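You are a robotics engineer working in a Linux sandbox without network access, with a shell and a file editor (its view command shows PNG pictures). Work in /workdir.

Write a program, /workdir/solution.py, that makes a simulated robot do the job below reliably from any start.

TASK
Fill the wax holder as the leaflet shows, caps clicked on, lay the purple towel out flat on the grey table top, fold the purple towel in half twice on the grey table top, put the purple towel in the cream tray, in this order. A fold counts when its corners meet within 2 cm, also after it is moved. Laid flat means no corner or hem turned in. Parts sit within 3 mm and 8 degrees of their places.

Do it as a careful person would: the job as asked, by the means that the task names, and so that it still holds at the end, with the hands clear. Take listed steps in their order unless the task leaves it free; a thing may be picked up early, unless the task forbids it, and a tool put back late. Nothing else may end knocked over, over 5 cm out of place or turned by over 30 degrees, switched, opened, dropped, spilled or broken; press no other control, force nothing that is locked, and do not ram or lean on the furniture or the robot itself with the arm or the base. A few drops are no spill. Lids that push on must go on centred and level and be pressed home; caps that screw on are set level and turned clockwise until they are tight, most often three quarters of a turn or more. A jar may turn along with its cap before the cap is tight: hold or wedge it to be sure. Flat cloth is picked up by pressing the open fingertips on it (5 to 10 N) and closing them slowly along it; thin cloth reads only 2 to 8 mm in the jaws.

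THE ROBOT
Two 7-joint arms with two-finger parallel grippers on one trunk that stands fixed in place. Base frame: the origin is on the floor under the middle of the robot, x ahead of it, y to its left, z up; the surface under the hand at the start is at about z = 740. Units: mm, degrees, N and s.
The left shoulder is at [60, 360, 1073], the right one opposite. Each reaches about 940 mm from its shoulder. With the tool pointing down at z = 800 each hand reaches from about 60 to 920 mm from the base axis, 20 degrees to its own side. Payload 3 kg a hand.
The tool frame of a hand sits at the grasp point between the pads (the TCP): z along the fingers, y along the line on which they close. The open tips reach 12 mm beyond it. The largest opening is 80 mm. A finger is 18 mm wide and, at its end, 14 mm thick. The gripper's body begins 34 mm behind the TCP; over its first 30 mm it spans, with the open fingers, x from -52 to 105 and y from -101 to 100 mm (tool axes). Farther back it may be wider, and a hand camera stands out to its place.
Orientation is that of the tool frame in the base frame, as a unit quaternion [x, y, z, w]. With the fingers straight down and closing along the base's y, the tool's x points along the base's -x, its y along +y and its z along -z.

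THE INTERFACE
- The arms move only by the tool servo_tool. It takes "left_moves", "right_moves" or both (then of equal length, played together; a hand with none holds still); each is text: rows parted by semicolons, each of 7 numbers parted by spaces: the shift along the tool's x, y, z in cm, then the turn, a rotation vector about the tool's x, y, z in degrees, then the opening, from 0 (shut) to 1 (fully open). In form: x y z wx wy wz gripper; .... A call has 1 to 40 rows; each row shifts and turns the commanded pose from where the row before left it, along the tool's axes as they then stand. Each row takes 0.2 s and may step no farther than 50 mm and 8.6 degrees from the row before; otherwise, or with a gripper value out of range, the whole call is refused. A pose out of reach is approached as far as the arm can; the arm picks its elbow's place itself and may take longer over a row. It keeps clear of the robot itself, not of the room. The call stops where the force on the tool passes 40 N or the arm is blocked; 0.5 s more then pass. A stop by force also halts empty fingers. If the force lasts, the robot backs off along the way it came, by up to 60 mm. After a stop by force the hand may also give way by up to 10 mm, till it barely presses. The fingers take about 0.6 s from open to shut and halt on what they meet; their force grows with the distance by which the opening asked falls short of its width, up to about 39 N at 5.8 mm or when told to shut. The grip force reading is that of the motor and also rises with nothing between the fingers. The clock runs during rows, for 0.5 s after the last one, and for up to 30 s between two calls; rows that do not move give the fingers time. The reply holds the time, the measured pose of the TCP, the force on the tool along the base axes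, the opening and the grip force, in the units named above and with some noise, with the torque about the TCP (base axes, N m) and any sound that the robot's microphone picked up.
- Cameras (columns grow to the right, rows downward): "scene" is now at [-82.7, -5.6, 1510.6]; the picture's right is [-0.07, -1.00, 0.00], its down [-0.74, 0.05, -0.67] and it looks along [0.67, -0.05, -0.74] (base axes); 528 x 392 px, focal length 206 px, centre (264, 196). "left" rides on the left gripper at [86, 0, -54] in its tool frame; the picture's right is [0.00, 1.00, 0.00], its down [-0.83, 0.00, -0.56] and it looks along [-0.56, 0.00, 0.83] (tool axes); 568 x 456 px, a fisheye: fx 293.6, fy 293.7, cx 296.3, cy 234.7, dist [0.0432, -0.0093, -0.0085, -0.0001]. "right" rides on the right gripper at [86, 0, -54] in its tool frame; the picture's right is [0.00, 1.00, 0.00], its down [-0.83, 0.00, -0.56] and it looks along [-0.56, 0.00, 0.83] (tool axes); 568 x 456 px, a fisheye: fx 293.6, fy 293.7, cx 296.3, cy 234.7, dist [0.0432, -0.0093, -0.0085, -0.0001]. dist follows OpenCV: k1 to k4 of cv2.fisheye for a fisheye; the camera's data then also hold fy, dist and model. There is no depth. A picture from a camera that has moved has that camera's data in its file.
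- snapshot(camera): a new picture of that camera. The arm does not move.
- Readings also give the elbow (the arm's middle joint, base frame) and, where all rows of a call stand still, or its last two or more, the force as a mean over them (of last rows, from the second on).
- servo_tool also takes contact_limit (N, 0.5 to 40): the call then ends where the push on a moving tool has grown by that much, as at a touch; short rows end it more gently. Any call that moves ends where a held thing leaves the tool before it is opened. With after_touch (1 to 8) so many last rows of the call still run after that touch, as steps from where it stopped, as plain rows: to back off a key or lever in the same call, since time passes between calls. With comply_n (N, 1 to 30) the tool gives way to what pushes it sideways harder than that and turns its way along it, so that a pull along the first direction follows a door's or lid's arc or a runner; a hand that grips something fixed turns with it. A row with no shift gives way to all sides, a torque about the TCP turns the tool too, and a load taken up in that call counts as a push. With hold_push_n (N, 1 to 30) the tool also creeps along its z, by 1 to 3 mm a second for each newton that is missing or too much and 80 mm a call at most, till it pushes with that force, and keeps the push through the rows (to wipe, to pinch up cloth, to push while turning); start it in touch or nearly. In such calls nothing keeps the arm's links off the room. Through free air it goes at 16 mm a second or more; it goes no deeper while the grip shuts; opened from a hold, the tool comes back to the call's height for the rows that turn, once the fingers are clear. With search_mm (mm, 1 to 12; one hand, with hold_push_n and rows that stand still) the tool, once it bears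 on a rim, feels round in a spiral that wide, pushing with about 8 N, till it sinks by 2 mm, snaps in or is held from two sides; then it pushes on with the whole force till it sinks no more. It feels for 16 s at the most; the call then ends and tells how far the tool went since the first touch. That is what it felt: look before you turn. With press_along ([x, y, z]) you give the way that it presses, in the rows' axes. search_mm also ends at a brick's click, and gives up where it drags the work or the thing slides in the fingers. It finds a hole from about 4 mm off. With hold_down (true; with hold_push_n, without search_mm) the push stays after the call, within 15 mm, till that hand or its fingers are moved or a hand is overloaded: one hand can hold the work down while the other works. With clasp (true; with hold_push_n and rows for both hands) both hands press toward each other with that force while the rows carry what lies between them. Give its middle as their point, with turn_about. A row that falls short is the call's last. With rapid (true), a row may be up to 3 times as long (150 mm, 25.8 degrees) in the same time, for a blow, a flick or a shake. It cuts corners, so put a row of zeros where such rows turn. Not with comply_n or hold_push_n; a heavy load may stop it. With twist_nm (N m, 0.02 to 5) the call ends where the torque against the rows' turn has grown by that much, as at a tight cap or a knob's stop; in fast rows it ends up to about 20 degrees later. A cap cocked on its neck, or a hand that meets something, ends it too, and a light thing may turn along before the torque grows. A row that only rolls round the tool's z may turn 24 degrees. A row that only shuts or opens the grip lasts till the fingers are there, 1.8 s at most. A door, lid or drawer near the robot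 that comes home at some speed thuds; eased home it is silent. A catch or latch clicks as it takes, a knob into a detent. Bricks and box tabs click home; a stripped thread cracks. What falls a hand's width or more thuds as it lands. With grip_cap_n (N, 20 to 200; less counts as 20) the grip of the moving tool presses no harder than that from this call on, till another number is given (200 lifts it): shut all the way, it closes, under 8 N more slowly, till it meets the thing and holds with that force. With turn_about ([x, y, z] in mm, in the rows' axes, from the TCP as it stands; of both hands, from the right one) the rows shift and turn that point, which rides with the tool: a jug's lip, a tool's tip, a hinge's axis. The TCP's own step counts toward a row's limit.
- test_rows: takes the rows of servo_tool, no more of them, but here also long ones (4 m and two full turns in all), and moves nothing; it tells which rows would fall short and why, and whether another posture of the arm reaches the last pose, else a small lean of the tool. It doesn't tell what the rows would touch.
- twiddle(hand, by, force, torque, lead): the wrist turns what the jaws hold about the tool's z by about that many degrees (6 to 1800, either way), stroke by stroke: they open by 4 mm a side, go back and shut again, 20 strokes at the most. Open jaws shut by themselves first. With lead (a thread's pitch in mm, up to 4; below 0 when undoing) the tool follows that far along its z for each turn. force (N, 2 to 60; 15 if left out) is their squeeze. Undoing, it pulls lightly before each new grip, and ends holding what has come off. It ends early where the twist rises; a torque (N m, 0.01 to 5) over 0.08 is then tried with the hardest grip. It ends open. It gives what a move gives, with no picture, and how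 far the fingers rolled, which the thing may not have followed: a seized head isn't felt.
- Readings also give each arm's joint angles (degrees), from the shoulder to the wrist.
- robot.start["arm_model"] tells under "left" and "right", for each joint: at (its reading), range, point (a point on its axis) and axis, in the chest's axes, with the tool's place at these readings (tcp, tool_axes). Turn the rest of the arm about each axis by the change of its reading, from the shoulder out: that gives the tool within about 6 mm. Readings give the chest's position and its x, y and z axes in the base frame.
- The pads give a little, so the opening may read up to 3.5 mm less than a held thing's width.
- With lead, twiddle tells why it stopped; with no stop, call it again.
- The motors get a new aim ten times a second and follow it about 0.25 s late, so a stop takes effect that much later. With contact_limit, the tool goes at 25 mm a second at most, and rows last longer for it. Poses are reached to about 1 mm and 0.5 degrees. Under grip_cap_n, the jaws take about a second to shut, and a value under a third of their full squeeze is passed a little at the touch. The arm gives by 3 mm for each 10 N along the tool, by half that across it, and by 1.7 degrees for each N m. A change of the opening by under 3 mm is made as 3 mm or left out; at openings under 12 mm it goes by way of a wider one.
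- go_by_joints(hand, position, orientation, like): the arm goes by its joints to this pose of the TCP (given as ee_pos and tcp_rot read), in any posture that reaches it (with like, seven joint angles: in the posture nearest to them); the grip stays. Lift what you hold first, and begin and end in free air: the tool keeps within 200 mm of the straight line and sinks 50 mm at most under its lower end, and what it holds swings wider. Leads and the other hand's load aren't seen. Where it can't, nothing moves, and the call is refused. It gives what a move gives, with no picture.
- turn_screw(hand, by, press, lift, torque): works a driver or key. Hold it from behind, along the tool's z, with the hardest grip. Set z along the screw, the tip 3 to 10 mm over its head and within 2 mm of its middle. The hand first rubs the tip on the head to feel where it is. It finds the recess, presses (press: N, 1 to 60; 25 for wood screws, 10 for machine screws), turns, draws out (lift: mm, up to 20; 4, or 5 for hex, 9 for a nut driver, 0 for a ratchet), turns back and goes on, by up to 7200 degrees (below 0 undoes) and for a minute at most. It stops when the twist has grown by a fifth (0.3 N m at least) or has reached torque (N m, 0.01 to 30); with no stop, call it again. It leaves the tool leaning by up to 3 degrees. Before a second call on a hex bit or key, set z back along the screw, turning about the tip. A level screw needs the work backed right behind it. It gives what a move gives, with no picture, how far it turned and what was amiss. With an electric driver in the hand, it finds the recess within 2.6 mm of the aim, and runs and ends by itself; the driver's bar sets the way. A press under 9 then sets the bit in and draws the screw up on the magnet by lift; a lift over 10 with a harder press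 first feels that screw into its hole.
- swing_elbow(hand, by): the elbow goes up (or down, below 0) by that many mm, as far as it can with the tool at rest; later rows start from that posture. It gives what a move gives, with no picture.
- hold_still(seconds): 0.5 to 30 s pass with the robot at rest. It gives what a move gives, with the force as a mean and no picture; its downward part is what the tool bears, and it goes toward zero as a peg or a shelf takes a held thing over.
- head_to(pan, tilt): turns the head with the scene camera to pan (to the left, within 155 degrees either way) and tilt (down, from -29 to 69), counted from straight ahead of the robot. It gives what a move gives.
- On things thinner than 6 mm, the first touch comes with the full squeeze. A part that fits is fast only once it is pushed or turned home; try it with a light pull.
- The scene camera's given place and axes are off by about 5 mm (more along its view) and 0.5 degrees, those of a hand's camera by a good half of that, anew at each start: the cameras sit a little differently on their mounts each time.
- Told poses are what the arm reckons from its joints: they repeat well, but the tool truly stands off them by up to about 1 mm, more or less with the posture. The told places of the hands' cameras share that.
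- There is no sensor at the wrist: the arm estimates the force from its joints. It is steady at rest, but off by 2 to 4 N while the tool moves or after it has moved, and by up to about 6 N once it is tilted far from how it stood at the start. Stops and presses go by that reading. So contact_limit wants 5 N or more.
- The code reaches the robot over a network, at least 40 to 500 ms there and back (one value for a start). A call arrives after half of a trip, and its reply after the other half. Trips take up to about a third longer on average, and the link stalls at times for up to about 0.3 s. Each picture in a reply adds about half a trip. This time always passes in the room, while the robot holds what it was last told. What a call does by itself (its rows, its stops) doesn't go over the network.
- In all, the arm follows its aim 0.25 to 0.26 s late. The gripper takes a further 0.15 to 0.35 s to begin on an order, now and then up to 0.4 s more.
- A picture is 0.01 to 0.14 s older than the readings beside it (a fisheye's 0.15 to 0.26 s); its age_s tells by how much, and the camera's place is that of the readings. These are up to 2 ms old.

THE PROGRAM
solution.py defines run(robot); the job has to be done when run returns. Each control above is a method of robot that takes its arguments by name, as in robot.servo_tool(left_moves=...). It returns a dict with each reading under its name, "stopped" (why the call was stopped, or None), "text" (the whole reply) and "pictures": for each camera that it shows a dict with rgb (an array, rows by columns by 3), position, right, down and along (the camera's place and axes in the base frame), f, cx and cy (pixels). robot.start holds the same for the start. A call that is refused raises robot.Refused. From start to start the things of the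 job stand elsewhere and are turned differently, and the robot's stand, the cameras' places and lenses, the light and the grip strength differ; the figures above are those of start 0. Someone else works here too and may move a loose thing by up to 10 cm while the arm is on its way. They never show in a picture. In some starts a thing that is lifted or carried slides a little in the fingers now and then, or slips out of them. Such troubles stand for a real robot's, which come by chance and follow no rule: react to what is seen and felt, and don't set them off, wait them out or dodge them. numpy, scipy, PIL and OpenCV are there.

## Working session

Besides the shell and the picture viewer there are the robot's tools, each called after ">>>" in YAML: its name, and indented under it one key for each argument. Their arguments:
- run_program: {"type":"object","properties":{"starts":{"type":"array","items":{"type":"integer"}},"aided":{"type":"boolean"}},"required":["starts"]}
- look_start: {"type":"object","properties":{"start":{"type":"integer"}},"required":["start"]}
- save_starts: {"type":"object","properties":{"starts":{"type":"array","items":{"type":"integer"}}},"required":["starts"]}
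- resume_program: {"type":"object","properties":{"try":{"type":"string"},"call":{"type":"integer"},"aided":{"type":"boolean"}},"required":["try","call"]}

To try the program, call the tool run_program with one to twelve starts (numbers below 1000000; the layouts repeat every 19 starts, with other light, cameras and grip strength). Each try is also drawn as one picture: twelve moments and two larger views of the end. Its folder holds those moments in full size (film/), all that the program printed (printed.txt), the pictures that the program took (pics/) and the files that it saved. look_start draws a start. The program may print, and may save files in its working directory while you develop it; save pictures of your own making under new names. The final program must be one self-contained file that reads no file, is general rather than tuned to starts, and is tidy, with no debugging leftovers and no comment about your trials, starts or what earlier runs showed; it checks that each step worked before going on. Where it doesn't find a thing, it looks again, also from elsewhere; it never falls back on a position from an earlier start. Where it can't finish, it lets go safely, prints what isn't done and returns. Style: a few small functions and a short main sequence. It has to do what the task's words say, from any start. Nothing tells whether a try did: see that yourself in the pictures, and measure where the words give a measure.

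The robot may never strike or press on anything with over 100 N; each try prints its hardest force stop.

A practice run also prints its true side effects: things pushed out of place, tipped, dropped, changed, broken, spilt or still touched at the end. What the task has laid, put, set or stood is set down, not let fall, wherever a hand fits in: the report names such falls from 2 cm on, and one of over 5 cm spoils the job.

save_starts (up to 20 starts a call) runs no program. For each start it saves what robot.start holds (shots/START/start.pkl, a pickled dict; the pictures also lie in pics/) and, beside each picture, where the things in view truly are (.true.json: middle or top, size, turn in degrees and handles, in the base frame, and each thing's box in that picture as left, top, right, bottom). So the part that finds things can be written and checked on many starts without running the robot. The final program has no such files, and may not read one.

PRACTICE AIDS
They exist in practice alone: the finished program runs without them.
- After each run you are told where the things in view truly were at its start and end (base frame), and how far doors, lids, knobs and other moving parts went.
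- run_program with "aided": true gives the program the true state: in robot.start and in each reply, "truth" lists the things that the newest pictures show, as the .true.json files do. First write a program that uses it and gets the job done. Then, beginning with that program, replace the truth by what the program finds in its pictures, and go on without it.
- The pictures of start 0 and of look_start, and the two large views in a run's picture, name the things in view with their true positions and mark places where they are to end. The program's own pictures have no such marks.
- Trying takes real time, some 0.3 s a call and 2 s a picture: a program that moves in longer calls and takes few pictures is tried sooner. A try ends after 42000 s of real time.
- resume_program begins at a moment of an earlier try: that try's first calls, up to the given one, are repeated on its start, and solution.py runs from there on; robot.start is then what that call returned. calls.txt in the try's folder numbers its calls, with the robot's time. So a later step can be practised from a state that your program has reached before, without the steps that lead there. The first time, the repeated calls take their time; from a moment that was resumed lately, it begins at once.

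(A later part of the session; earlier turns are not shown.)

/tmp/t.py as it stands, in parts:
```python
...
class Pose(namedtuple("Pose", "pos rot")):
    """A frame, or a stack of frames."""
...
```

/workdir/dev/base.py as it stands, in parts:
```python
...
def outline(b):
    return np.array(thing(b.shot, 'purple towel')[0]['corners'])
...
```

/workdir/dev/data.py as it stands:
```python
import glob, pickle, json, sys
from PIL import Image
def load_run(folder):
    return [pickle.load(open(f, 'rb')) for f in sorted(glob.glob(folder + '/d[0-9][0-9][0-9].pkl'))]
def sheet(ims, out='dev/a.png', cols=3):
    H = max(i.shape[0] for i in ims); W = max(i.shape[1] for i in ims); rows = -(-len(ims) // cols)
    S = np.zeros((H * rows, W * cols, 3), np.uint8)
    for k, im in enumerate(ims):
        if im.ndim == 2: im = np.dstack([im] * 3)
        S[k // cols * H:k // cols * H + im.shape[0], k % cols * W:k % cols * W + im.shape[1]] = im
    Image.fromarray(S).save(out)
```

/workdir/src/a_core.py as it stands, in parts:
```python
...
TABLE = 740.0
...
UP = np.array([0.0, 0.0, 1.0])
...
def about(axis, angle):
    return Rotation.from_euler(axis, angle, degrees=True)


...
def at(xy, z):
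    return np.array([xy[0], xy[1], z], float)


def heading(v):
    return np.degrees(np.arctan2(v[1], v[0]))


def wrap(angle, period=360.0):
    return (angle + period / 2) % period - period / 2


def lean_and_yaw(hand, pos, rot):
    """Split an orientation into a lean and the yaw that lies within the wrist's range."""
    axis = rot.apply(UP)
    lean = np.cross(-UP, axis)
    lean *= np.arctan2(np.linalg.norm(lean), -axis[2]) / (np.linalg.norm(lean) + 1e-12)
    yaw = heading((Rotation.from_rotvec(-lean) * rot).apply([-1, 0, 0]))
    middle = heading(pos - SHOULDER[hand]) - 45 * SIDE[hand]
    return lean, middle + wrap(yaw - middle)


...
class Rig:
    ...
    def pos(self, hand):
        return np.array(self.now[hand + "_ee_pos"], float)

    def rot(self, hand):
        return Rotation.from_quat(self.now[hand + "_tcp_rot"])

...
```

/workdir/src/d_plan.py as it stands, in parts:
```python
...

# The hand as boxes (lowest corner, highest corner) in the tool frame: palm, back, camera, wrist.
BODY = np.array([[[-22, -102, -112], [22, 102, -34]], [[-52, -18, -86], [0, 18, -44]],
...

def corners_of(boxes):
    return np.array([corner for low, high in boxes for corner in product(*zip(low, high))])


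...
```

View /workdir/dev/a.png

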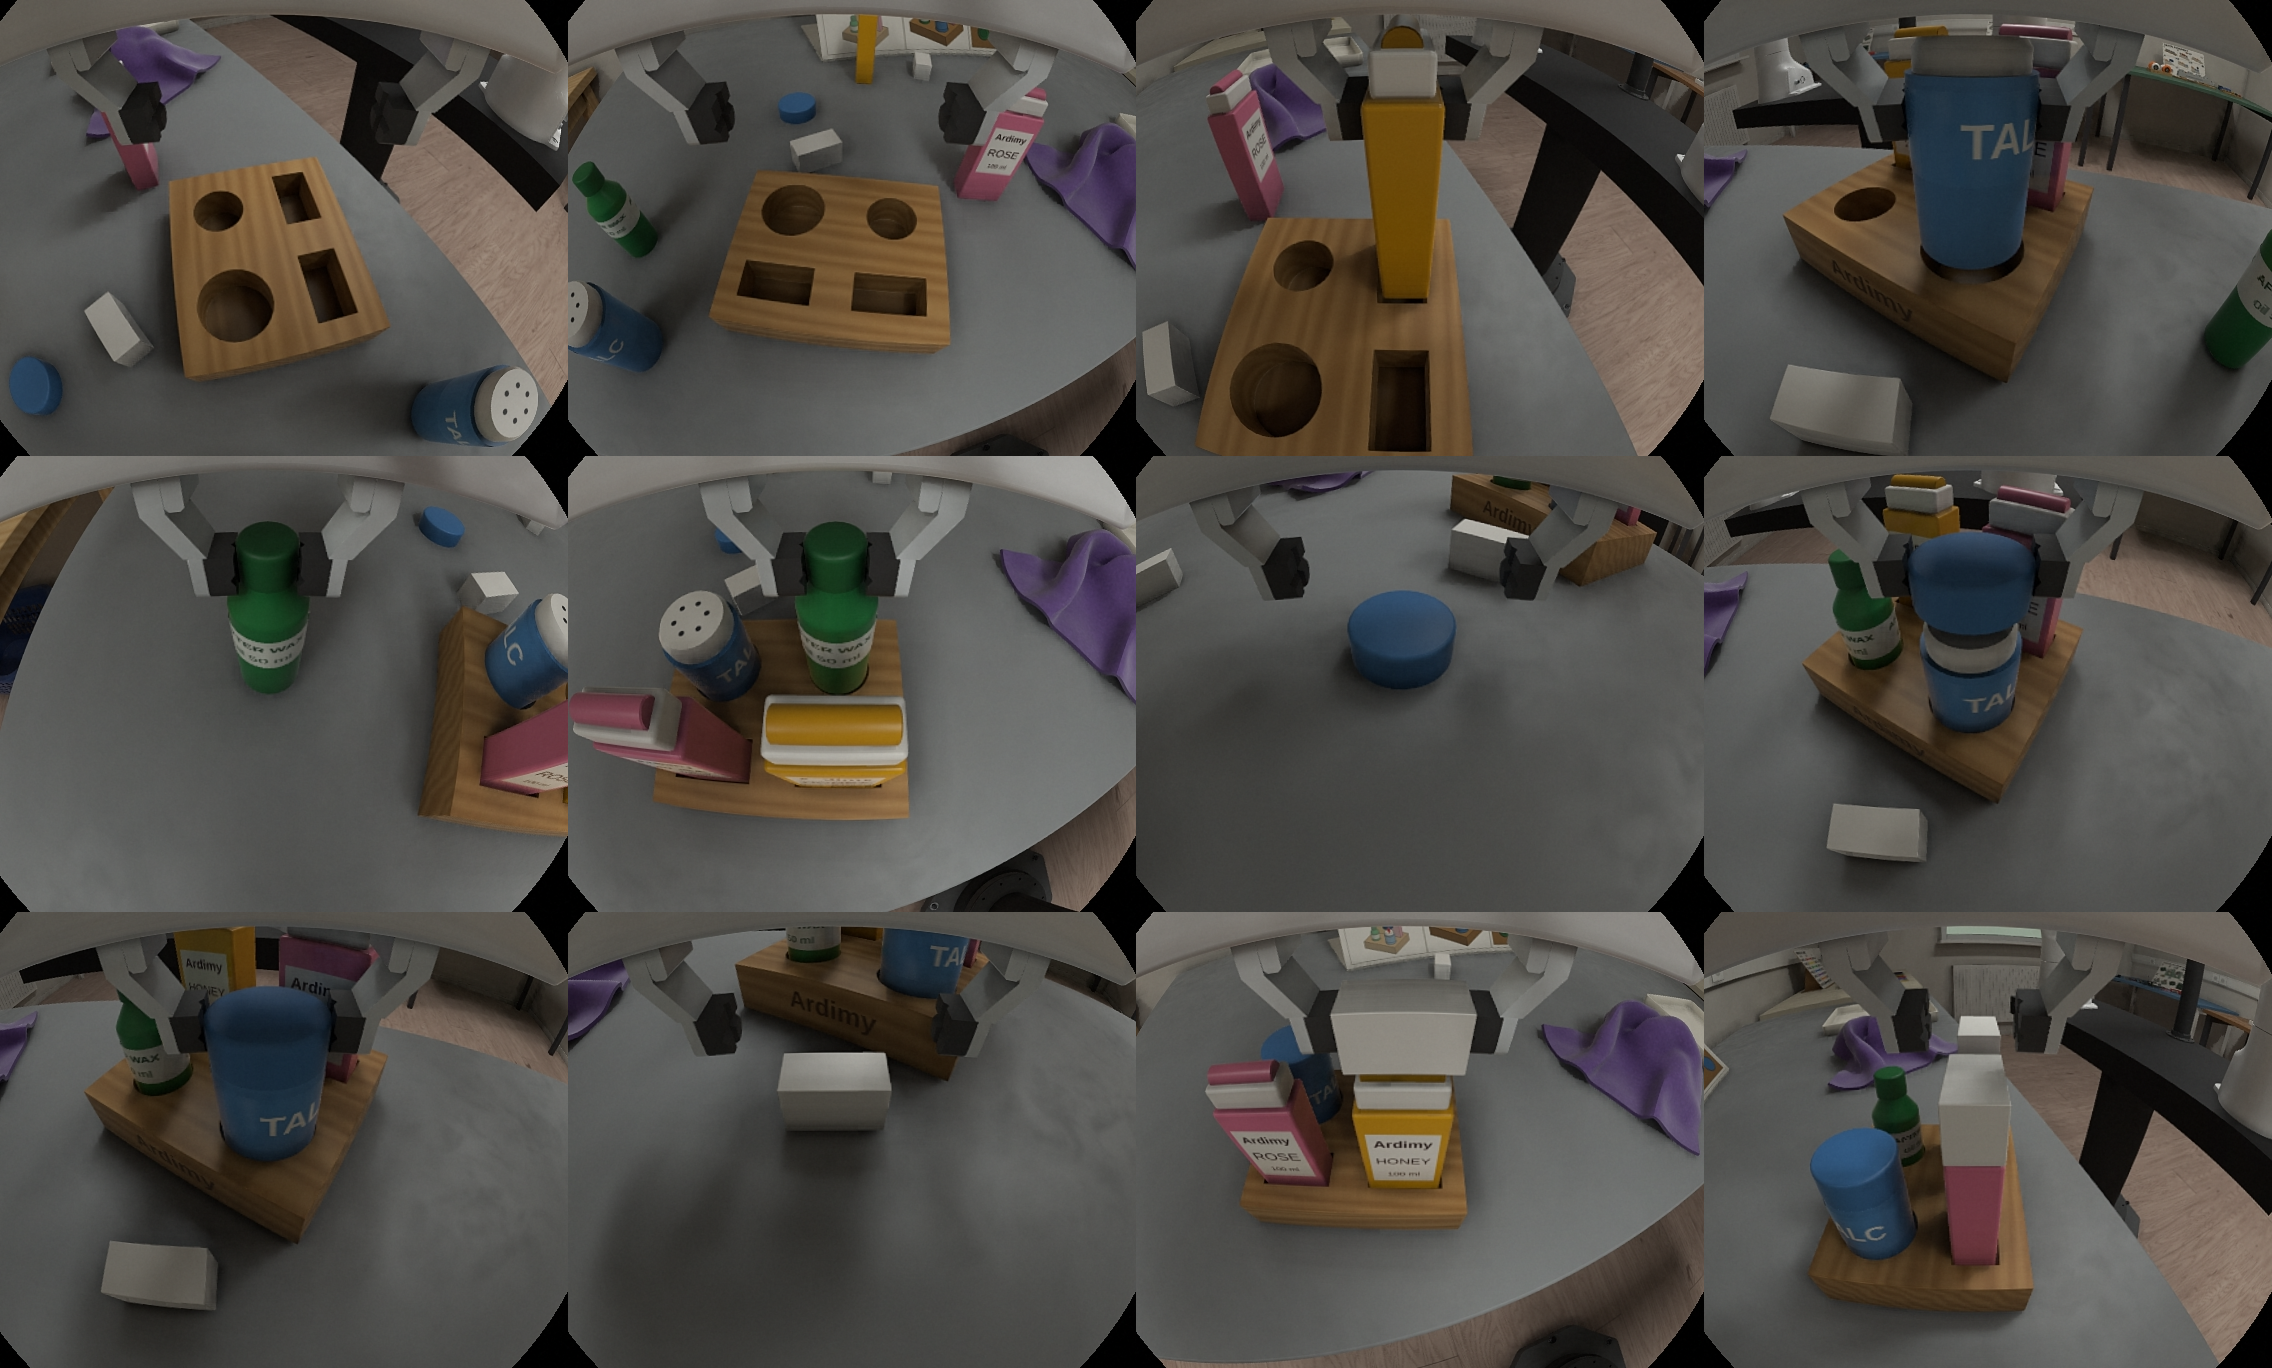

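```bash
cd /workdir && cat > src/b_things.py <<'E'


# ---------------------------------------------------------------- things

def box(length, width, x=0.0, y=0.0):
    return np.array([[1, 1], [-1, 1], [-1, -1], [1, -1]]) * [length / 2, width / 2] + [x, y]


def disc(diameter, x=0.0, y=0.0):
    angles = np.radians(np.arange(0, 360, 11.25))
    return np.c_[np.cos(angles), np.sin(angles)] * diameter / 2 + [x, y]


def between(start, end, spacing):
    count = int(np.ceil(np.linalg.norm(end - start) / spacing))
    return start + (np.arange(count)[:, None] + 0.5) / count * (end - start)


class Solid:
    """A convex body of one colour, drawn between an outline at its foot and one at its top."""

    def __init__(self, colour, outline, foot, top, taper=(1, 1)):
        self.colour, self.outline, self.foot, self.top = colour, outline, foot, top
        count = len(outline)
        low, high = np.c_[outline, [foot] * count], np.c_[outline * taper, [top] * count]
        walls = np.cross(np.roll(low, -1, 0) - low, high - low)
        self.normals = np.r_[walls / np.linalg.norm(walls, axis=1)[:, None], [-UP, UP]]
        self.offsets = (self.normals * np.r_[low, low[:1], high[:1]]).sum(1)
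        self.corners = np.r_[low, high]
        edges = [edge for i in range(count) for edge in (
            (low[i - 1], low[i], (i - 1) % count, count), (high[i - 1], high[i], (i - 1) % count, count + 1),
            (low[i], high[i], (i - 1) % count, i))]
        spacing = max(4, np.ptp(outline) / 50)
        marks = [(point, a, b) for start, end, a, b in edges for point in between(start, end, spacing)]
        self.marks = np.array([mark[0] for mark in marks])
        self.faces = np.array([mark[1:] for mark in marks])

    def depth(self, points):
        """How far the points lie inside."""
        return (self.offsets - points @ self.normals.T).min(-1)

    def blocks(self, eye, points):
        """Whether the body stands between the eye and each point."""
        rate = (points - eye) @ self.normals.T
        share = (self.offsets - 0.3 - self.normals @ eye) / np.where(abs(rate) < 1e-9, 1e-9, rate)
        return np.where(rate < 0, share, 0).max(1) < np.where(rate > 0, share, 1).min(1).clip(max=1)


class Kind:
    """A sort of thing: its solids, the heights to grip it at and the other ways it may lie."""

    def __init__(self, name, solids, grips=(), falls=()):
        self.name, self.solids, self.grips = name, solids, grips
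        self.height = max(solid.top for solid in solids)
        self.round = len(solids[0].outline) > 4
        self.skin = thinned(np.concatenate([np.r_[s.corners, s.marks, faces_of(s)] for s in solids]))
        self.middle = self.height / 2 * UP
        self.rests = [self.resting(rot) for rot in (about("x", 0), *falls)]

    def resting(self, rot):
        return Pose(at(-rot.apply(self.middle), TABLE - rot.apply(self.skin)[:, 2].min()), rot)


def faces_of(solid):
    """Points spread over the walls of a solid."""
    low, high = np.split(solid.corners, 2)
    rings = [low + s * (high - low) for s in np.linspace(0, 1, int((solid.top - solid.foot) / 14) + 2)]
    return np.concatenate([between(ring[i - 1], ring[i], 14) for ring in rings for i in range(len(ring))])


def thinned(points):
    return points[np.sort(np.unique(np.round(points / 7), axis=0, return_index=True)[1])]


def cartridge(colour):
    solids = [Solid(colour, box(44, 23), 0, 100), Solid("white", box(40, 19), 100, 112),
              Solid(colour, box(35, 12), 112, 119, (1, 0.6))]
    return Kind(colour + " cartridge", solids, (93, 99), (ON_FACE, ON_SIDE))


ON_FACE, ON_SIDE, UPSIDE_DOWN = about("x", 90), about("y", 90), about("x", 180)
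HOLES = [box(46.4, 25.4, -36, 32), box(46.4, 25.4, 36, 32), disc(36.4, -36, -26), disc(46.4, 36, -26)]
HOLDER = Kind("holder", [Solid("wood", box(148, 124), 0, 34)] + [Solid("dark", hole, 33, 34) for hole in HOLES])
YELLOW, PINK = cartridge("yellow"), cartridge("pink")
TALC = Kind("talc shaker", [Solid("blue", disc(44), 0, 70), Solid("white", disc(39), 70, 81)], (60, 66), (ON_FACE,))
OIL = Kind("oil bottle", [Solid("green", disc(34), 0, 64), Solid("green", disc(34), 64, 76, (0.55, 0.55)),
                          Solid("green", disc(22), 78, 96)], (88,), (ON_FACE,))
TALC_CAP = Kind("talc cap", [Solid("blue", disc(44), 0, 17)], (14, 16, 18), (ON_FACE,))
CAP = Kind("cartridge cap", [Solid("white", box(44, 23), 0, 26)], (16, 19), (ON_FACE, ON_SIDE))
TRAY = Kind("tray", [Solid("white", box(275, 235), 0, 28)])
LEAFLET = Kind("leaflet", [Solid("white", box(193, 420), 0, 265, (0.02, 1))])

# The leaflet's steps: each part with its place in the holder's frame.
STEPS = [(YELLOW, (-36, 32, 6)), (PINK, (36, 32, 6)), (TALC, (36, -26, 6)), (OIL, (-36, -26, 6)),
         (TALC_CAP, (36, -26, 76)), (CAP, (-36, 32, 106)), (CAP, (36, 32, 106))]

# The hand as boxes (lowest corner, highest corner) in the tool frame: palm, back, camera, wrist.
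BODY = np.array([[[-22, -102, -112], [22, 102, -34]], [[-52, -18, -86], [0, 18, -44]],
                 [[0, -22, -100], [106, 22, -37]], [[-55, -90, -230], [55, 90, -104]]], float)


def fingers(opening):
    half = opening / 2
    one = np.array([[[-9, half, -6], [9, half + 14, 12]], [[-11, half + 4, -34], [11, half + 27, -6]]])
    return np.concatenate([one, np.sort(one * [1, -1, 1], axis=1)])
E
python3 - <<'E'
p='/workdir/src/a_core.py'; s=open(p).read()
s=s.replace('''def lean_and_yaw(''','''class Pose(namedtuple("Pose", "pos rot")):
    """A frame: where its origin is and how it is turned."""

    def __mul__(self, other):
        return Pose(self.apply(other.pos), self.rot * other.rot)

    def apply(self, points):
        return self.pos + np.asarray(points, float) @ self.rot.as_matrix().T

    def inv(self):
        return Pose(-self.rot.inv().apply(self.pos), self.rot.inv())

    def raised(self, by):
        return Pose(self.pos + by * UP, self.rot)

    def tilt(self):
        return np.degrees(np.arccos(np.clip(self.rot.apply(UP)[2], -1, 1)))


def standing(x, y, yaw=0.0, z=TABLE):
    return Pose(np.array([x, y, z], float), about("z", yaw))


def nudge(change):
    """The frame for a shift in mm and a turn in degrees."""
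    return Pose(np.array(change[:3], float), Rotation.from_rotvec(change[3:], degrees=True))


def lean_and_yaw(''',1)
open(p,'w').write(s)
p='/workdir/src/d_plan.py'; s=open(p).read()
a=s.index('# The hand as boxes'); b=s.index('def corners_of')
s=s[:a]+s[b:]
open(p,'w').write(s)
E
cat > src/c_vision.py <<'E'


# ---------------------------------------------------------------- seeing

# Middle of the hue, its tolerance and the least saturation.
HUES = {"yellow": (42, 13, 0.62), "wood": (30, 14, 0.33), "pink": (344, 20, 0.25),
        "green": (132, 35, 0.25), "blue": (210, 20, 0.25), "purple": (268, 26, 0.18)}
LIT_FROM_ABOVE = ("white", "dark")
CELL = 4.0
GRID = np.stack(np.meshgrid(np.arange(140, 1200, CELL), np.arange(-700, 800, CELL), indexing="ij"), -1)
LEVELS = (8, 22, 40, 62, 88)
ON_TABLE = np.array([30, 30, 0, 0, 0, 30])
MOUNT_SLACK = np.array([3, 3, 3, 0.3, 0.3, 0.3])


def sample(image, pixels):
    flat = pixels.reshape(-1, pixels.shape[-2], 2).astype(np.float32)
    values = cv2.remap(image, flat, None, cv2.INTER_LINEAR, borderMode=cv2.BORDER_REPLICATE)
    return values.reshape(pixels.shape[:-1] + image.shape[2:])


class View:
    """A picture from a hand's camera; mount is the correction of the camera's told place."""

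    def __init__(self, picture, tool, opening, mount):
        self.lens, self.tool, self.mount, self.maps = picture, tool, mount, {}
        axes = np.array([picture["right"], picture["down"], picture["along"]], float)
        self.told = Pose(np.array(picture["position"], float), Rotation.from_matrix(axes.T))
        self.hand = [Solid(None, box(*(high - low + 2)[:2], *(high + low)[:2] / 2), low[2], high[2] + 1)
                     for low, high in [BODY[0], *fingers(opening + 2)]]
        rgb = picture["rgb"].astype(np.float32)
        soft = cv2.GaussianBlur(rgb, (0, 0), 0.9)
        grey = soft[(np.ptp(soft, axis=2) < 0.14 * soft.max(2)) & (soft.max(2) > 45)]
        cast = np.median(grey / grey.mean(1, keepdims=True), axis=0)
        self.rgb, self.soft, self.level = rgb / cast, soft / cast, np.median(grey)

    def camera(self, change=np.zeros(6)):
        return self.told * nudge(self.mount + change)

    def project(self, points, change=np.zeros(6)):
        local = self.camera(change).inv().apply(points)
        radius = np.hypot(local[..., 0], local[..., 1]) + 1e-9
        angle = np.arctan2(radius, local[..., 2]).clip(max=1.3)
        scale = angle * np.polyval([*self.lens["dist"][::-1], 1], angle ** 2) / radius
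        focal, centre = [self.lens["f"], self.lens["fy"]], [self.lens["cx"], self.lens["cy"]]
        return local[..., :2] * scale[..., None] * focal + centre

    def sees(self, points, things=()):
        """Whether each point is in the picture and hidden neither by the hand nor by the things."""
        pixels, eye = self.project(points), self.camera().pos
        seen = ((pixels > 5) & (pixels < np.array(self.rgb.shape[1::-1]) - 6)).all(1)
        seen &= np.linalg.norm(pixels - [self.lens["cx"], self.lens["cy"]], axis=1) < 1.03 * self.lens["f"]
        for solids, pose in [(self.hand, self.tool)] + [(kind.solids, pose) for kind, pose in things]:
            into = pose.inv()
            for solid in solids:
                seen[seen] = ~solid.blocks(into.apply(eye), into.apply(points[seen]))
        return seen

    def likeness(self, colour):
        """How much each pixel has of a colour: about 0 on the table and 1 on a thing of that colour."""
        if colour not in self.maps:
            low, high = self.soft.min(2), self.soft.max(2)
            if colour == "dark":
                value = -np.log(high + 8) / 0.45
            elif colour == "white":
                around = cv2.medianBlur(high.clip(0, 255).astype(np.uint8), 131)
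                value = (np.log((low + 8) / (np.minimum(around, self.level) + 8)) / 0.45).clip(0)
            else:
                middle, tolerance, least = HUES[colour]
                hue = cv2.cvtColor(self.soft, cv2.COLOR_RGB2HSV)[..., 0]
                value = (2.5 * (1 - abs(wrap(hue - middle)) / tolerance)).clip(0, 1)
                value *= (((high - low) / (high + 4) - least) / 0.2 + 0.5).clip(0, 1)
            self.maps[colour] = value.astype(np.float32)
        return self.maps[colour]

    def level_plane(self, height):
        """Where the grid's points at a height above the table are in the picture, and which are seen."""
        if height not in self.maps:
            points = np.dstack([GRID, np.full(GRID.shape[:2], TABLE + height)])
            seen = self.sees(points[1::3, 1::3].reshape(-1, 3)).reshape(points[1::3, 1::3].shape[:2])
            seen = cv2.resize(seen.astype(np.uint8), GRID.shape[1::-1], interpolation=cv2.INTER_NEAREST)
            self.maps[height] = self.project(points), seen
        return self.maps[height]


def evidence(views, colour, height):
    """The mean likeness that the views give to the grid's points at a height."""
    total, count = 0, 0
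    for view in views:
        pixels, seen = view.level_plane(height)
        total, count = total + seen * sample(view.likeness(colour), pixels).clip(max=1.4), count + seen
    return (total / np.maximum(count, 1.5)).astype(np.float32)


def outline_in(view, solid, pose, things):
    """The marks on a solid's outline that a view shows, and the outward direction at each in the picture."""
    eye = pose.inv().apply(view.camera().pos)
    shown = solid.normals @ eye > solid.offsets
    if solid.colour in LIT_FROM_ABOVE:
        shown &= pose.rot.apply(solid.normals)[:, 2] > 0.3
    first, second = shown[solid.faces].T
    chosen = np.flatnonzero(first != second)
    chosen = chosen[view.sees(pose.apply(solid.marks[chosen]), things)]
    marks, faces = solid.marks[chosen], solid.faces[chosen]
    one, other = solid.normals[faces[:, 0]], solid.normals[faces[:, 1]]
    run = np.cross(one, other) * np.where(first[chosen], 1, -1)[:, None]
    along = view.project(pose.apply(marks + run)) - view.project(pose.apply(marks))
    return marks, along[:, ::-1] * [-1, 1] / np.linalg.norm(along, axis=1)[:, None]


def find_edges(view, colour, pixels, outward, reach):
    """Look along the outward directions for where a colour ends: how far off, and how plainly."""
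    steps = np.arange(-reach - 2.5, reach + 2.6, 0.5)
    line = pixels[:, None] + steps[:, None] * outward[:, None]
    likeness = sample(view.likeness(colour), line)
    drop = (likeness[:, 1:-9] - likeness[:, 9:-1] + likeness[:, 3:-7] - likeness[:, 7:-3]) / 1.7
    best = (drop * (1 - 0.4 * (steps[5:-5] / reach) ** 2)).argmax(1)
    index = np.arange(len(best))
    window = sample(view.rgb, line)[index[:, None], best[:, None] + np.arange(11)]
    inside, outside = window[:, :2].mean(1, keepdims=True), window[:, -2:].mean(1, keepdims=True)
    share = ((window - outside) * (inside - outside)).sum(2) / (((inside - outside) ** 2).sum(2) + 1e-6)
    off = steps[best + 5] + (share.sum(1) / 2 - 2.75).clip(-2, 2)
    return off, (drop[index, best] / 0.4 - 0.25).clip(0, 1)


def matches(views, kind, pose, things, reach):
    """For each view and solid: its marks, their outward directions, the edges found and their weights."""
    found = []
    for view, solid in product(views, kind.solids):
        marks, outward = outline_in(view, solid, pose, [(kind, pose), *things])
        if len(marks):
            pixels = view.project(pose.apply(marks))
            off, weight = find_edges(view, solid.colour, pixels, outward, reach)
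            found.append((view, marks, outward, pixels + off[:, None] * outward, weight))
    return found


def misses(found, pose, change=np.zeros(6)):
    return np.concatenate([((view.project(pose.apply(marks), change) - edges) * outward).sum(1)
                           for view, marks, outward, edges, _ in found])


Fit = namedtuple("Fit", "pose score seen")


def fit(views, kind, pose, things=(), slack=ON_TABLE, frame=None, reaches=(12, 8, 4, 2), calibrate=False):
    """Draw a thing's pose to the edges in the views, within the slack along and about a frame's axes.

    The score is the share of its visible outline that meets an edge; seen counts the marks on that outline.
    """
    frame = frame or Pose(pose.apply(kind.middle), about("z", 0))
    slack = np.r_[slack, MOUNT_SLACK * calibrate]
    free, state, local = np.flatnonzero(slack), np.zeros(12), frame.inv() * pose

    def moved(by):
        return frame * nudge(by[:6]) * local

    for reach in reaches:
        found = matches(views, kind, moved(state), things, reach)
        if not found:
            return Fit(pose, 0.0, 0)
        plain = np.concatenate([match[-1] for match in found])
        miss = misses(found, moved(state), state[6:])
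        slopes = np.array([misses(found, moved(state + step), (state + step)[6:]) - miss
                           for step in 0.1 * np.eye(12)[free]]).T / 0.1
        step, firmness = np.zeros(len(free)), 1 / slack[free] ** 2
        for spread in reach * np.array([1, 0.5, 0.25, 0.25]):
            weight = plain / (1 + ((miss + slopes @ step) / spread) ** 2) / max(spread, 1.5) ** 2
            step = -np.linalg.solve(slopes.T * weight @ slopes + np.diag(firmness),
                                    slopes.T * weight @ miss + firmness * state[free])
        state[free] += step
    if calibrate:
        views[0].mount += state[6:]
    return Fit(moved(state), np.mean(plain * np.exp(-((miss + slopes @ step) / 1.6) ** 2)), len(plain))


def guesses(views, kind, rest, count):
    """The likeliest poses of a thing that rests in a given way, from the evidence seen from above."""
    body = kind.solids[0]
    top = rest.apply(body.corners)[:, 2].max() - TABLE
    heights = [h for h in LEVELS if h < top]
    if body.colour == "white":
        heights = heights[-1:] if top < 50 else heights[:2]
    half = int(np.linalg.norm(rest.apply(kind.skin)[:, :2], axis=1).max() / CELL) + 4
    patch = np.stack(np.mgrid[-half:half + 1, -half:half + 1], -1) * CELL
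    layers = [evidence(views, body.colour, h) for h in heights]
    upright = rest.tilt() < 1
    yaws = [0] if upright and kind.round else np.arange(0, 180 if upright else 360, 5 if half > 25 else 20)
    scores = np.zeros((len(yaws), *GRID.shape[:2]), np.float32)
    for (i, yaw), (height, layer) in product(enumerate(yaws), zip(heights, layers)):
        points = np.dstack([patch, np.full(patch.shape[:2], TABLE + height)])
        shape = (body.depth((standing(0, 0, yaw, 0) * rest).inv().apply(points)) > 0).astype(np.uint8)
        inner, outer = shape - cv2.erode(shape, np.ones((7, 7))), cv2.dilate(shape, np.ones((7, 7))) - shape
        scores[i] += cv2.filter2D(layer, -1, inner / inner.sum() - outer / outer.sum()) / len(heights)
    best = scores.max(0)
    peaks = np.argwhere((best == ndimage.maximum_filter(best, 9)) & (best > 0.1))
    for i, j in sorted(peaks, key=lambda peak: -best[tuple(peak)])[:count]:
        for flip in (0, 180) if kind is HOLDER or not upright else (0,):
            yield standing(*GRID[i, j], yaws[scores[:, i, j].argmax()] + flip, 0) * rest


def search(views, kind, things=(), count=3):
    """Where a thing may be on the table, the best fit first."""
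    fits = [fit(views, kind, pose, things) for rest in kind.rests for pose in guesses(views, kind, rest, count)]
    return sorted((found for found in fits if found.seen >= 20), key=lambda found: -found.score)
E
cat > dev/truthy.py <<'E'
NAMES = {YELLOW: 'yellow wax cartridge', PINK: 'pink wax cartridge', TALC: 'blue talc shaker', OIL: 'green oil bottle', TALC_CAP: 'talc cap', CAP: 'cartridge cap', HOLDER: 'wooden holder', LEAFLET: 'waxing leaflet', TRAY: 'cream tray'}
def tpose(t): return standing(t['centre'][0], t['centre'][1], t['yaw'] + (90 if t['name'] in ('waxing leaflet', 'cream tray') else 0), t['foot_top_z'][0])
def leaflet_pts(t): return tpose(t).apply(LEAFLET.skin)
def views_of(D, mount): return [View(d[1], Pose(d[3], Rotation.from_quat(d[4])), d[5], mount) for d in D]
def truths(D):
    T = {}
    for d in D:
        for t in d[2]:
            if 'size' in t and 'centre' in t: T[t['name'], tuple(np.round(np.array(t['centre']) / 10))] = t
    return list(T.values())
def draw(view, things, scale=1):
    im = cv2.resize(view.rgb.clip(0, 255).astype(np.uint8), None, fx=scale, fy=scale, interpolation=cv2.INTER_CUBIC)
    for kind, pose in things:
        for s in kind.solids:
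            marks, out = outline_in(view, s, pose, things)
            for p, o in zip((view.project(pose.apply(marks)) + .5) * scale - .5, out):
                cv2.line(im, tuple(np.round(p).astype(int).tolist()), tuple(np.round(p + 2 * o).astype(int).tolist()), (255, 0, 0), 1)
    return im[::-1, ::-1]
E
cat > /tmp/m.py <<'E'
import time
D = load_run('runs/030_start106'); mount = np.zeros(6)
V = views_of(D[:6], mount); T = truths(D[:4]); things = []
for kind in (HOLDER, LEAFLET, YELLOW, PINK, TALC, OIL, TALC_CAP, CAP):
    t0 = time.time(); F = search(V[:4], kind, things)
    print(kind.name, len(kind.skin), '%.1fs' % (time.time() - t0), [(t['centre'][:2], t['yaw']) for t in T if t['name'] == NAMES[kind]])
    for f in F[:4]: print('    ', f.pose.apply(kind.middle).round(1), round(heading(f.pose.rot.apply([1, 0, 0])), 1), round(f.pose.tilt()), '%.2f' % f.score, f.seen)
    if kind is HOLDER:
        for i in range(2):
            f = fit(V, kind, F[0].pose, calibrate=True); print('cal', f.pose.pos.round(1), f.score, mount.round(2)); F[0] = f
    if F: things.append((kind, F[0].pose))
sheet([draw(v, things) for v in V[:6]], cols=3)
E
cat > dev/t.sh <<'E'
cd /workdir; cat src/a_core.py src/b_things.py src/c_vision.py src/d_plan.py src/e_*.py src/f_*.py dev/data.py dev/truthy.py ${1:-/tmp/m.py} 2>/dev/null > /tmp/t_$$.py; shift; OMP_NUM_THREADS=1 OPENBLAS_NUM_THREADS=1 python3 /tmp/t_$$.py "$@"
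E
sh dev/t.sh /tmp/m.py
```

```text
holder 336 1.0s [([577.0, 380.0], 74.0)]
     [578.5 379.5 757. ] 73.6 0 0.60 1228
     [578.5 379.4 757. ] -106.5 0 0.43 1230
     [1062.2  -51.2  757. ] -39.1 0 0.24 504
     [1065.6  -72.1  757. ] 132.5 0 0.20 471
cal [578.6 378.4 740. ] 0.8784737508326804 [-2.58  1.43 -0.79 -0.09  0.18 -0.14]
cal [578.6 378.4 740. ] 0.9390230311336718 [-3.25  1.75 -0.71 -0.04  0.28 -0.11]
leaflet 1686 0.4s [([1032.0, 148.0], -84.0)]
     [1090.8  -56.3  872.5] 49.8 0 0.18 222
     [1072.7  249.4  872.5] 84.9 0 0.08 401
     [1143.9 -106.2  872.5] 51.6 0 0.07 97
yellow cartridge 220 1.1s [([858.0, 294.0], -14.0)]
     [860.1 292.5 799.5] -12.9 0 0.46 519
     [898.9 292.1 762. ] -3.6 90 0.34 402
     [882.4 293.7 762. ] 177.6 90 0.22 473
     [871.8 294.3 762. ] -4.8 90 0.22 402
pink cartridge 220 1.3s [([631.0, 234.0], 77.0)]
     [627.3 232.9 799.5] 53.2 0 0.36 516
     [624.4 194.7 762. ] -45.0 90 0.31 413
     [624.7 196.1 762. ] 135.0 90 0.20 461
     [635.  193.5 751.5] -174.6 90 0.12 497
talc shaker 312 0.6s [([530.0, 541.0], -76.0)]
     [531.6 540.4 780.5] 14.5 0 0.67 317
     [782.2 392.4 780.5] 9.4 0 0.38 451
     [517.  554.4 762. ] -134.0 90 0.34 317
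     [520.3 551.8 762. ] 43.6 90 0.18 295
oil bottle 220 0.6s [([624.0, 552.0], 77.0)]
     [626.2 549.8 788. ] 30.8 0 0.61 370
     [610.1 579.8 756.7] -151.4 90 0.21 359
     [621.8 580.4 756.7] 12.3 90 0.20 366
     [626.4 555.2 756.7] 14.5 90 0.20 364
talc cap 72 0.3s [([780.0, 394.0], -166.0)]
     [531.9 540.4 748.5] 5.3 0 0.91 129
     [781.7 392.1 748.5] 0.3 0 0.89 296
     [773.7 389.8 762. ] 83.0 90 0.42 296
     [773.7 389.8 762. ] -97.0 90 0.42 296
cartridge cap 64 0.5s [([865.0, 204.0], 161.0), ([693.0, 381.0], 105.0)]
     [694.3 379.2 753. ] 105.3 0 0.95 136
     [866.2 202.  753. ] 160.6 0 0.93 136
     [867.6 200.9 751.5] -19.4 90 0.74 144
     [867.6 200.9 751.5] 160.6 90 0.74 144
```

View /workdir/dev/a.png

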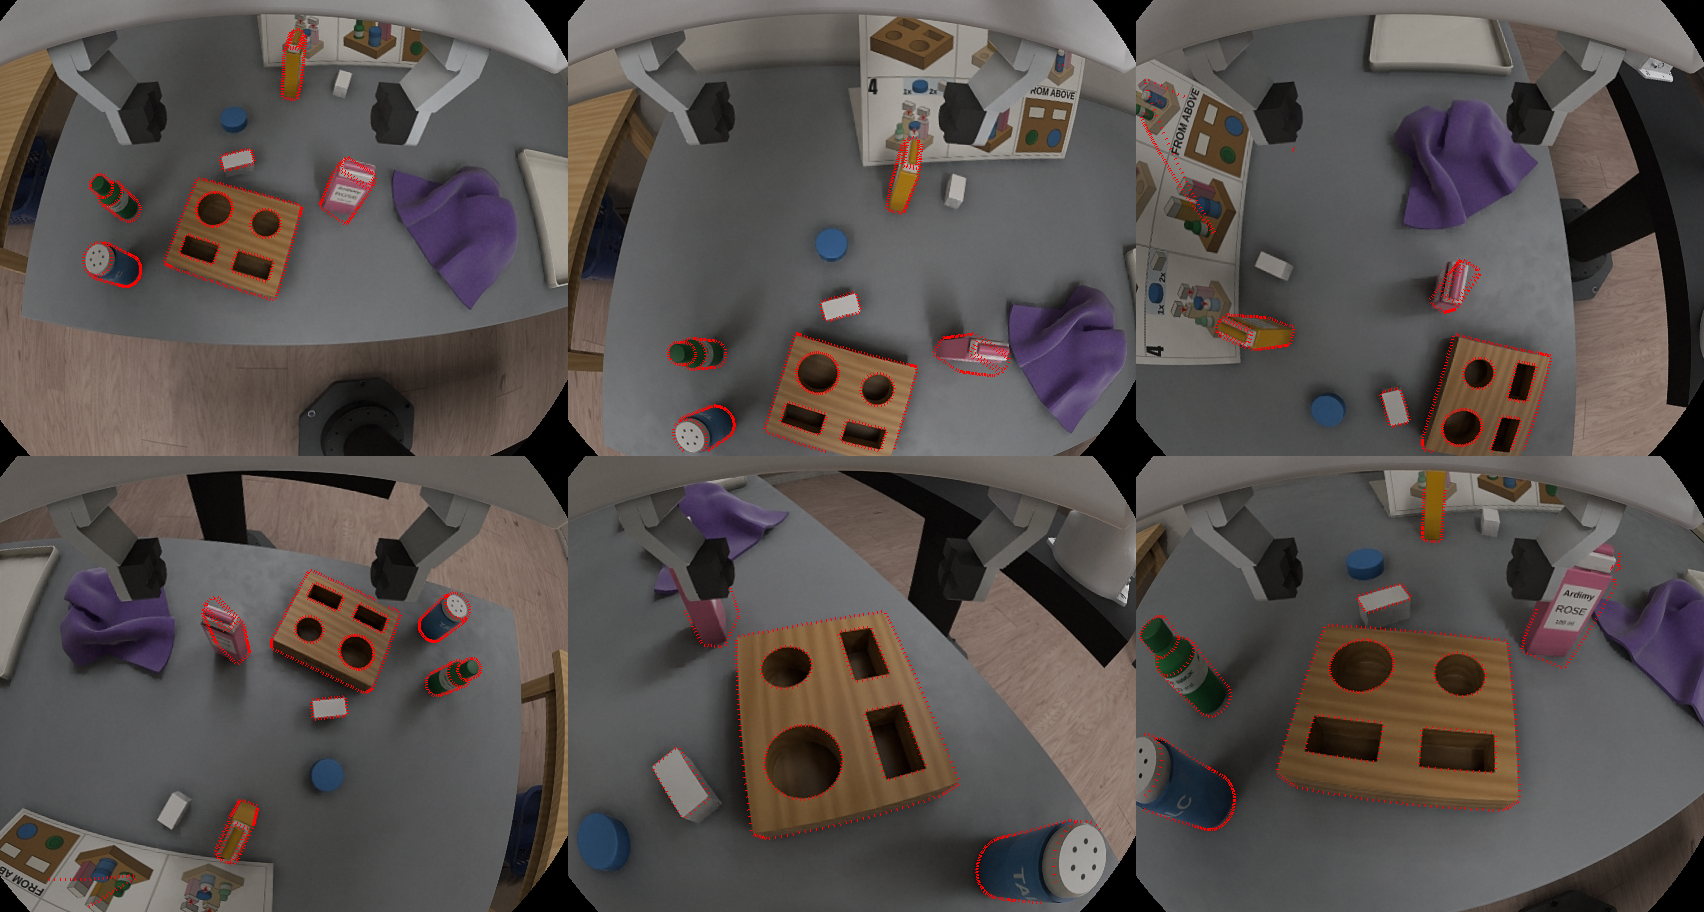

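```bash
cd /workdir && python3 - <<'E'
p='/workdir/src/c_vision.py'; s=open(p).read()
s=s.replace('''            elif colour == "white":
''','''            elif colour == "grey":
                value = (high - low < 0.1 * high + 2) & (abs(np.log((high + 1) / self.level) + 0.1) < 0.5)
            elif colour == "white":
''')
a=s.index('def guesses(')
s=s[:a]+'''def table_front(views):
    """The x of the table's near edge."""
    grey = evidence(views, "grey", 0)[:, abs(GRID[0, :, 1] - 200) < 250].mean(1)
    steps = [grey[i:i + 20].mean() / 2 + grey[i:i + 4].mean() - grey[i - 4:i].mean() for i in range(4, 130)]
    return GRID[4 + int(np.argmax(steps)), 0, 0] - CELL / 2


def guesses(views, kind, rest, area, count):
    """The likeliest poses, within an area of the grid, of a thing that rests in a given way."""
    body = kind.solids[0]
    top = rest.apply(body.corners)[:, 2].max() - TABLE
    heights = [h for h in LEVELS if h < top]
    if body.colour == "white":
        heights = heights[-1:] if top < 50 else heights[:1]
    half = int(np.linalg.norm(rest.apply(kind.skin)[:, :2], axis=1).max() / CELL) + 4
    patch = np.stack(np.mgrid[-half:half + 1, -half:half + 1], -1) * CELL
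    layers = [evidence(views, body.colour, h) for h in heights]
    upright = rest.tilt() < 1
    yaws = np.arange(-90, 90, 4 if half > 25 else 15)
    if kind is LEAFLET or kind.round and upright:
        yaws = np.arange(-20, 21, 2) if kind is LEAFLET else [0]
    scores = np.zeros((len(yaws), *GRID.shape[:2]), np.float32)
    for (i, yaw), (height, layer) in product(enumerate(yaws), zip(heights, layers)):
        points = np.dstack([patch, np.full(patch.shape[:2], TABLE + height)])
        shape = (body.depth((standing(0, 0, yaw, 0) * rest).inv().apply(points)) > 0).astype(np.uint8)
        inner, outer = shape - cv2.erode(shape, np.ones((7, 7))), cv2.dilate(shape, np.ones((7, 7))) - shape
        if kind is LEAFLET:
            inner[half:], outer[half:] = 0, 0
        scores[i] += cv2.filter2D(layer, -1, inner / inner.sum() - outer / outer.sum()) / len(heights)
    best = scores.max(0) * area
    peaks = np.argwhere((best == ndimage.maximum_filter(best, 9)) & (best > max(0.08, best.max() / 3)))
    turns = (0, 180) if kind is HOLDER or not upright else (0,) if len(yaws) != 12 else (0, 30, -30, 90)
    for (i, j), turn in product(sorted(peaks, key=lambda peak: -best[tuple(peak)])[:count], turns):
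        yield standing(*GRID[i, j], yaws[scores[:, i, j].argmax()] + turn, 0) * rest


def free_area(front, things):
    """The grid's cells that are on the table and under none of the things."""
    area = (abs(GRID[..., 0] - front - 350) < 350).astype(np.uint8)
    for kind, pose in things:
        cells = (pose.apply(kind.skin)[:, 1::-1] - GRID[0, 0, ::-1]) / CELL
        cv2.fillConvexPoly(area, cv2.convexHull(np.round(cells).astype(np.int32)), 0)
    return cv2.erode(area, np.ones((3, 3)))


def search(views, kind, front, things=(), count=3):
    """The best fit of a thing that lies anywhere on the table, clear of the other things."""
    area = free_area(front, things)
    fits = [fit(views, kind, pose, things, reaches=(12, 8, 4))
            for rest in kind.rests for pose in guesses(views, kind, rest, area, count)]
    fits = sorted((found for found in fits if found.seen >= 20), key=lambda found: -found.score)[:4]
    fits = [fit(views, kind, found.pose, things, reaches=(6, 3, 2)) for found in fits]
    return max(fits, key=lambda found: found.score, default=Fit(None, 0.0, 0))
'''
open(p,'w').write(s)
E
cat > dev/v1.py <<'E'
import time
for f in sys.argv[1:]:
    D = load_run(f); mount = np.zeros(6); t0 = time.time()
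    V = views_of([d for d in D[:7] if d[0] in ('survey', 'calib')], mount); T = truths(D[:5]); things = []
    front = table_front(V[:4]); tt = [t for d in D[:4] for t in d[2] if t['name'] == 'grey table top'][0]
    out = '%s front%+.0f' % (f[-3:], front - tt['top'][0] + 365)
    for kind in (HOLDER, LEAFLET, YELLOW, PINK, TALC, OIL, TALC_CAP, CAP, CAP):
        F = search(V[:4], kind, front, things)
        if F.pose is None: out += ' |%s NONE' % kind.name[:3]; continue
        if kind is HOLDER and len(V) > 4:
            for i in range(2): F = fit(V, kind, F.pose, calibrate=True)
        things.append((kind, F.pose))
        ts = [tpose(t) for t in T if t['name'] == NAMES[kind]]
        out += ' |%s %.2f' % (kind.name[:3], F.score)
        if ts:
            t = min(ts, key=lambda t: np.linalg.norm(t.pos - F.pose.pos)); d = F.pose.pos - t.pos
            out += ' %.0f,%.0f' % tuple(d[:2]) + ('' if kind.round else ',%.0f' % wrap(heading((t.rot.inv() * F.pose.rot).apply([1, 0, 0])), 360 if kind is HOLDER else 180)) + (' LYING' if F.pose.tilt() > 5 else '')
    print(out, '%.0fs' % (time.time() - t0))
E
(sh dev/t.sh dev/v1.py runs/030_start10[1345] > /tmp/o1 &  sh dev/t.sh dev/v1.py runs/030_start10[6789] > /tmp/o2; wait; cat /tmp/o1 /tmp/o2)
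```

```text
101 front-21 |hol 0.76 -0,1,0 |lea 0.05 -356,-373,-25 |yel 0.37 -1,1,0 |pin 0.69 -2,-0,3 |tal 0.72 -1,1 |oil 0.57 -1,0 |tal 0.94 -0,0 |car 0.98 -0,0,-0 |car 0.95 0,-0,-0 8s
103 front-9 |hol 0.58 0,0,0 |lea 0.67 |yel 0.26 1,0,-1 |pin 0.61 2,1,5 |tal 0.34 -1,0 |oil 0.39 -2,1 |tal 0.62 1,1 |car 0.63 0,-0,1 |car 0.61 -1,1,-0 7s
104 front-11 |hol 0.96 0,-1,-1 |lea 0.76 2,-0,-0 |yel 0.47 0,-1,1 |pin 0.71 1,-1,-1 |tal 0.70 -0,-1 |oil 0.60 0,-1 |tal 0.92 -0,-1 |car 0.99 0,-1,-0 |car 0.94 -0,-1,-0 7s
105 front-9 |hol 0.94 0,-0,0 |lea 0.60 3,5,0 |yel 0.42 1,-1,-2 |pin 0.68 2,-0,3 |tal 0.72 0,0 |oil 0.56 -1,1 |tal 0.95 1,0 |car 0.94 -0,1,1 |car 0.93 -0,0,0 7s
106 front-7 |hol 0.94 2,-2,-0 |lea 0.64 4,-2,0 |yel 0.47 2,-2,0 |pin 0.65 1,-2,-0 |tal 0.67 2,-1 |oil 0.62 2,-2 |tal 0.89 2,-2 |car 0.95 1,-2,0 |car 0.93 1,-2,-0 8s
107 front-5 |hol 0.95 -0,-0,0 |lea 0.56 -0,-96,0 |yel 0.45 -2,1,-1 |pin 0.63 0,1,1 |tal 0.64 -0,1 |oil 0.56 -0,-0 |tal 0.94 -0,0 |car 0.97 0,0,0 |car 0.96 -0,1,0 7s
108 front-9 |hol 0.93 0,1,-0 |lea 0.73 4,2,-0 |yel 0.46 2,2,-1 |pin 0.61 -0,-0,-3 |tal 0.75 1,-1 |oil 0.53 1,0 |tal 0.94 -0,0 |car 0.95 1,0,0 |car 0.94 0,-0,0 8s
109 front-7 |hol 0.94 -0,-0,0 |lea 0.73 3,0,-0 |yel 0.44 -0,1,2 |pin 0.63 -1,1,1 |tal 0.73 -0,0 |oil 0.53 -1,1 |tal 0.92 -2,1 |car 0.92 -1,1,0 |car 0.91 -1,1,-0 7s
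```

```bash
cd /workdir && cat > /tmp/m.py <<'E'
ims=[]
for s in (101,107):
    D = load_run('runs/030_start%d'%s); mount = np.zeros(6); V = views_of(D[:4], mount)
    for c,h in (('grey',0),('white',8)):
        e=evidence(V,c,h); ims.append((e[::-1,::-1].clip(0,1)*255).astype(np.uint8))
    g = evidence(V, "grey", 0)[:, abs(GRID[0, :, 1] - 200) < 250].mean(1); print(g[25:50].round(2), GRID[25,0,0])
sheet(ims,cols=4)
E
sh dev/t.sh /tmp/m.py
```

```text
[0.   0.   0.   0.   0.   0.   0.02 0.02 0.02 0.35 0.54 0.55 0.67 0.69
 0.68 0.67 0.66 0.66 0.66 0.66 0.66 0.64 0.58 0.52 0.49] 240.0
[0.   0.   0.   0.   0.   0.   0.   0.   0.   0.   0.   0.01 0.39 0.86
 1.   1.   1.   1.   1.   1.   1.   1.   1.   1.   0.99] 240.0
```

View /workdir/dev/a.png

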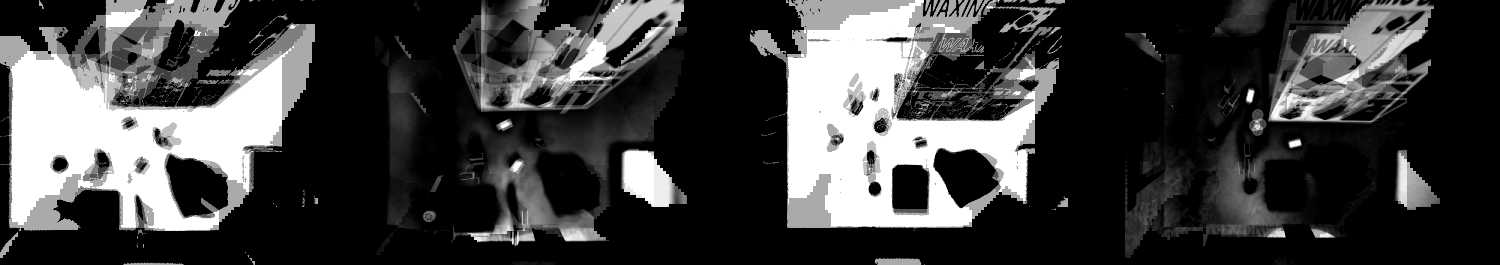

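```bash
cd /workdir && python3 - <<'E'
p='/workdir/src/c_vision.py'; s=open(p).read()
s=s.replace('''def guesses(views, kind, rest, area, count):
    """The likeliest poses, within an area of the grid, of a thing that rests in a given way."""''','''def guesses(views, kind, rest, room, count):
    """The likeliest poses of a thing that rests in a given way, where there is room for it."""''')
s=s.replace("best = scores.max(0) * area","best = scores.max(0) * (room > 0.45 * np.ptp(rest.apply(body.corners)[:, :2], axis=0).min())")
s=s.replace('''def free_area(front, things):
    """The grid's cells that are on the table and under none of the things."""''','''def room_on_table(front, things):
    """For each cell of the grid, how far it is from the table's edges and from the things."""''')
s=s.replace("abs(GRID[..., 0] - front - 350) < 350","abs(GRID[..., 0] - front - 365) < 375")
s=s.replace("return cv2.erode(area, np.ones((3, 3)))","return ndimage.distance_transform_edt(area) * CELL")
s=s.replace("area = free_area(front, things)","room = room_on_table(front, things)").replace("guesses(views, kind, rest, area, count)]","guesses(views, kind, rest, room, count)]")
open(p,'w').write(s)
E
cat > /tmp/m.py <<'E'
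for s in (101,107):
    D = load_run('runs/030_start%d'%s); mount = np.zeros(6); V = views_of(D[:4], mount)
    for g in guesses(V, LEAFLET, LEAFLET.rests[0], room_on_table(table_front(V), []), 3):
        f = fit(V, LEAFLET, g); print(s, g.pos, f.pose.pos.round(), f.score, f.seen)
D = load_run('runs/030_start109'); mount = np.zeros(6); V = views_of(D[:6], mount)
H = search(V[:4], HOLDER, 440).pose
for i in range(3): H = fit(V, HOLDER, H, calibrate=True).pose
print(mount)
ims=[]
def crop(v, things, c, r=85, sc=2.5):
    im = draw(v, things, sc)[::-1, ::-1]; p = (v.project(c) * sc).astype(int); R = int(r * sc); im = cv2.copyMakeBorder(im, R, R, R, R, 0)
    return im[p[1]:p[1] + 2 * R, p[0]:p[0] + 2 * R][::-1, ::-1]
for tag, kind in (('pre 0', YELLOW), ('pre 2', TALC), ('pre 3', OIL), ('calib', None)):
    d = [d for d in D if d[0] == tag][0]; v = views_of([d], mount)[0]
    if kind is None: 
        D2 = load_run('runs/030_start106'); m2 = np.array([-3.25,1.75,-.71,-.04,.28,-.11]); d = D2[5]; v = views_of([d], m2)[0]; kind = PINK
    t = tpose([t for t in d[2] if t['name'] == NAMES[kind]][0]); f = fit([v], kind, t); print(kind.name, f.pose.pos - t.pos, f.score)
    ims.append(crop(v, [(kind, f.pose)], f.pose.apply(kind.middle * 1.2), 100, 2.3))
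sheet(ims, cols=4)
E
sh dev/t.sh /tmp/m.py
```

```text
101 [ 524. -208.  740.] [ 513. -211.  740.] 0.04159303039911877 185
101 [852. 164. 740.] [858. 168. 740.] 0.3586796022296892 424
101 [ 508. -260.  740.] [ 505. -244.  740.] 0.04642682617041149 166
107 [804.   8. 740.] [808.  20. 740.] 0.5496315102055408 385
107 [804. 100. 740.] [810. 100. 740.] 0.3428910949232185 437
107 [ 800. -112.  740.] [807. -88. 740.] 0.514248012365457 277
[-1.63139406 -2.35304924 -7.17788657  0.00798716  0.05601549 -0.10583351]
yellow cartridge [ 2.00691395 -1.27403958  0.        ] 0.5492242199982384
talc shaker [ 0.04233857 -0.66895349  0.        ] 0.6630700968266207
oil bottle [ 0.39905927 -0.13018484  0.        ] 0.46432966363896205
pink cartridge [ 1.73888087 -2.14182829  0.        ] 0.8901899859083942
```

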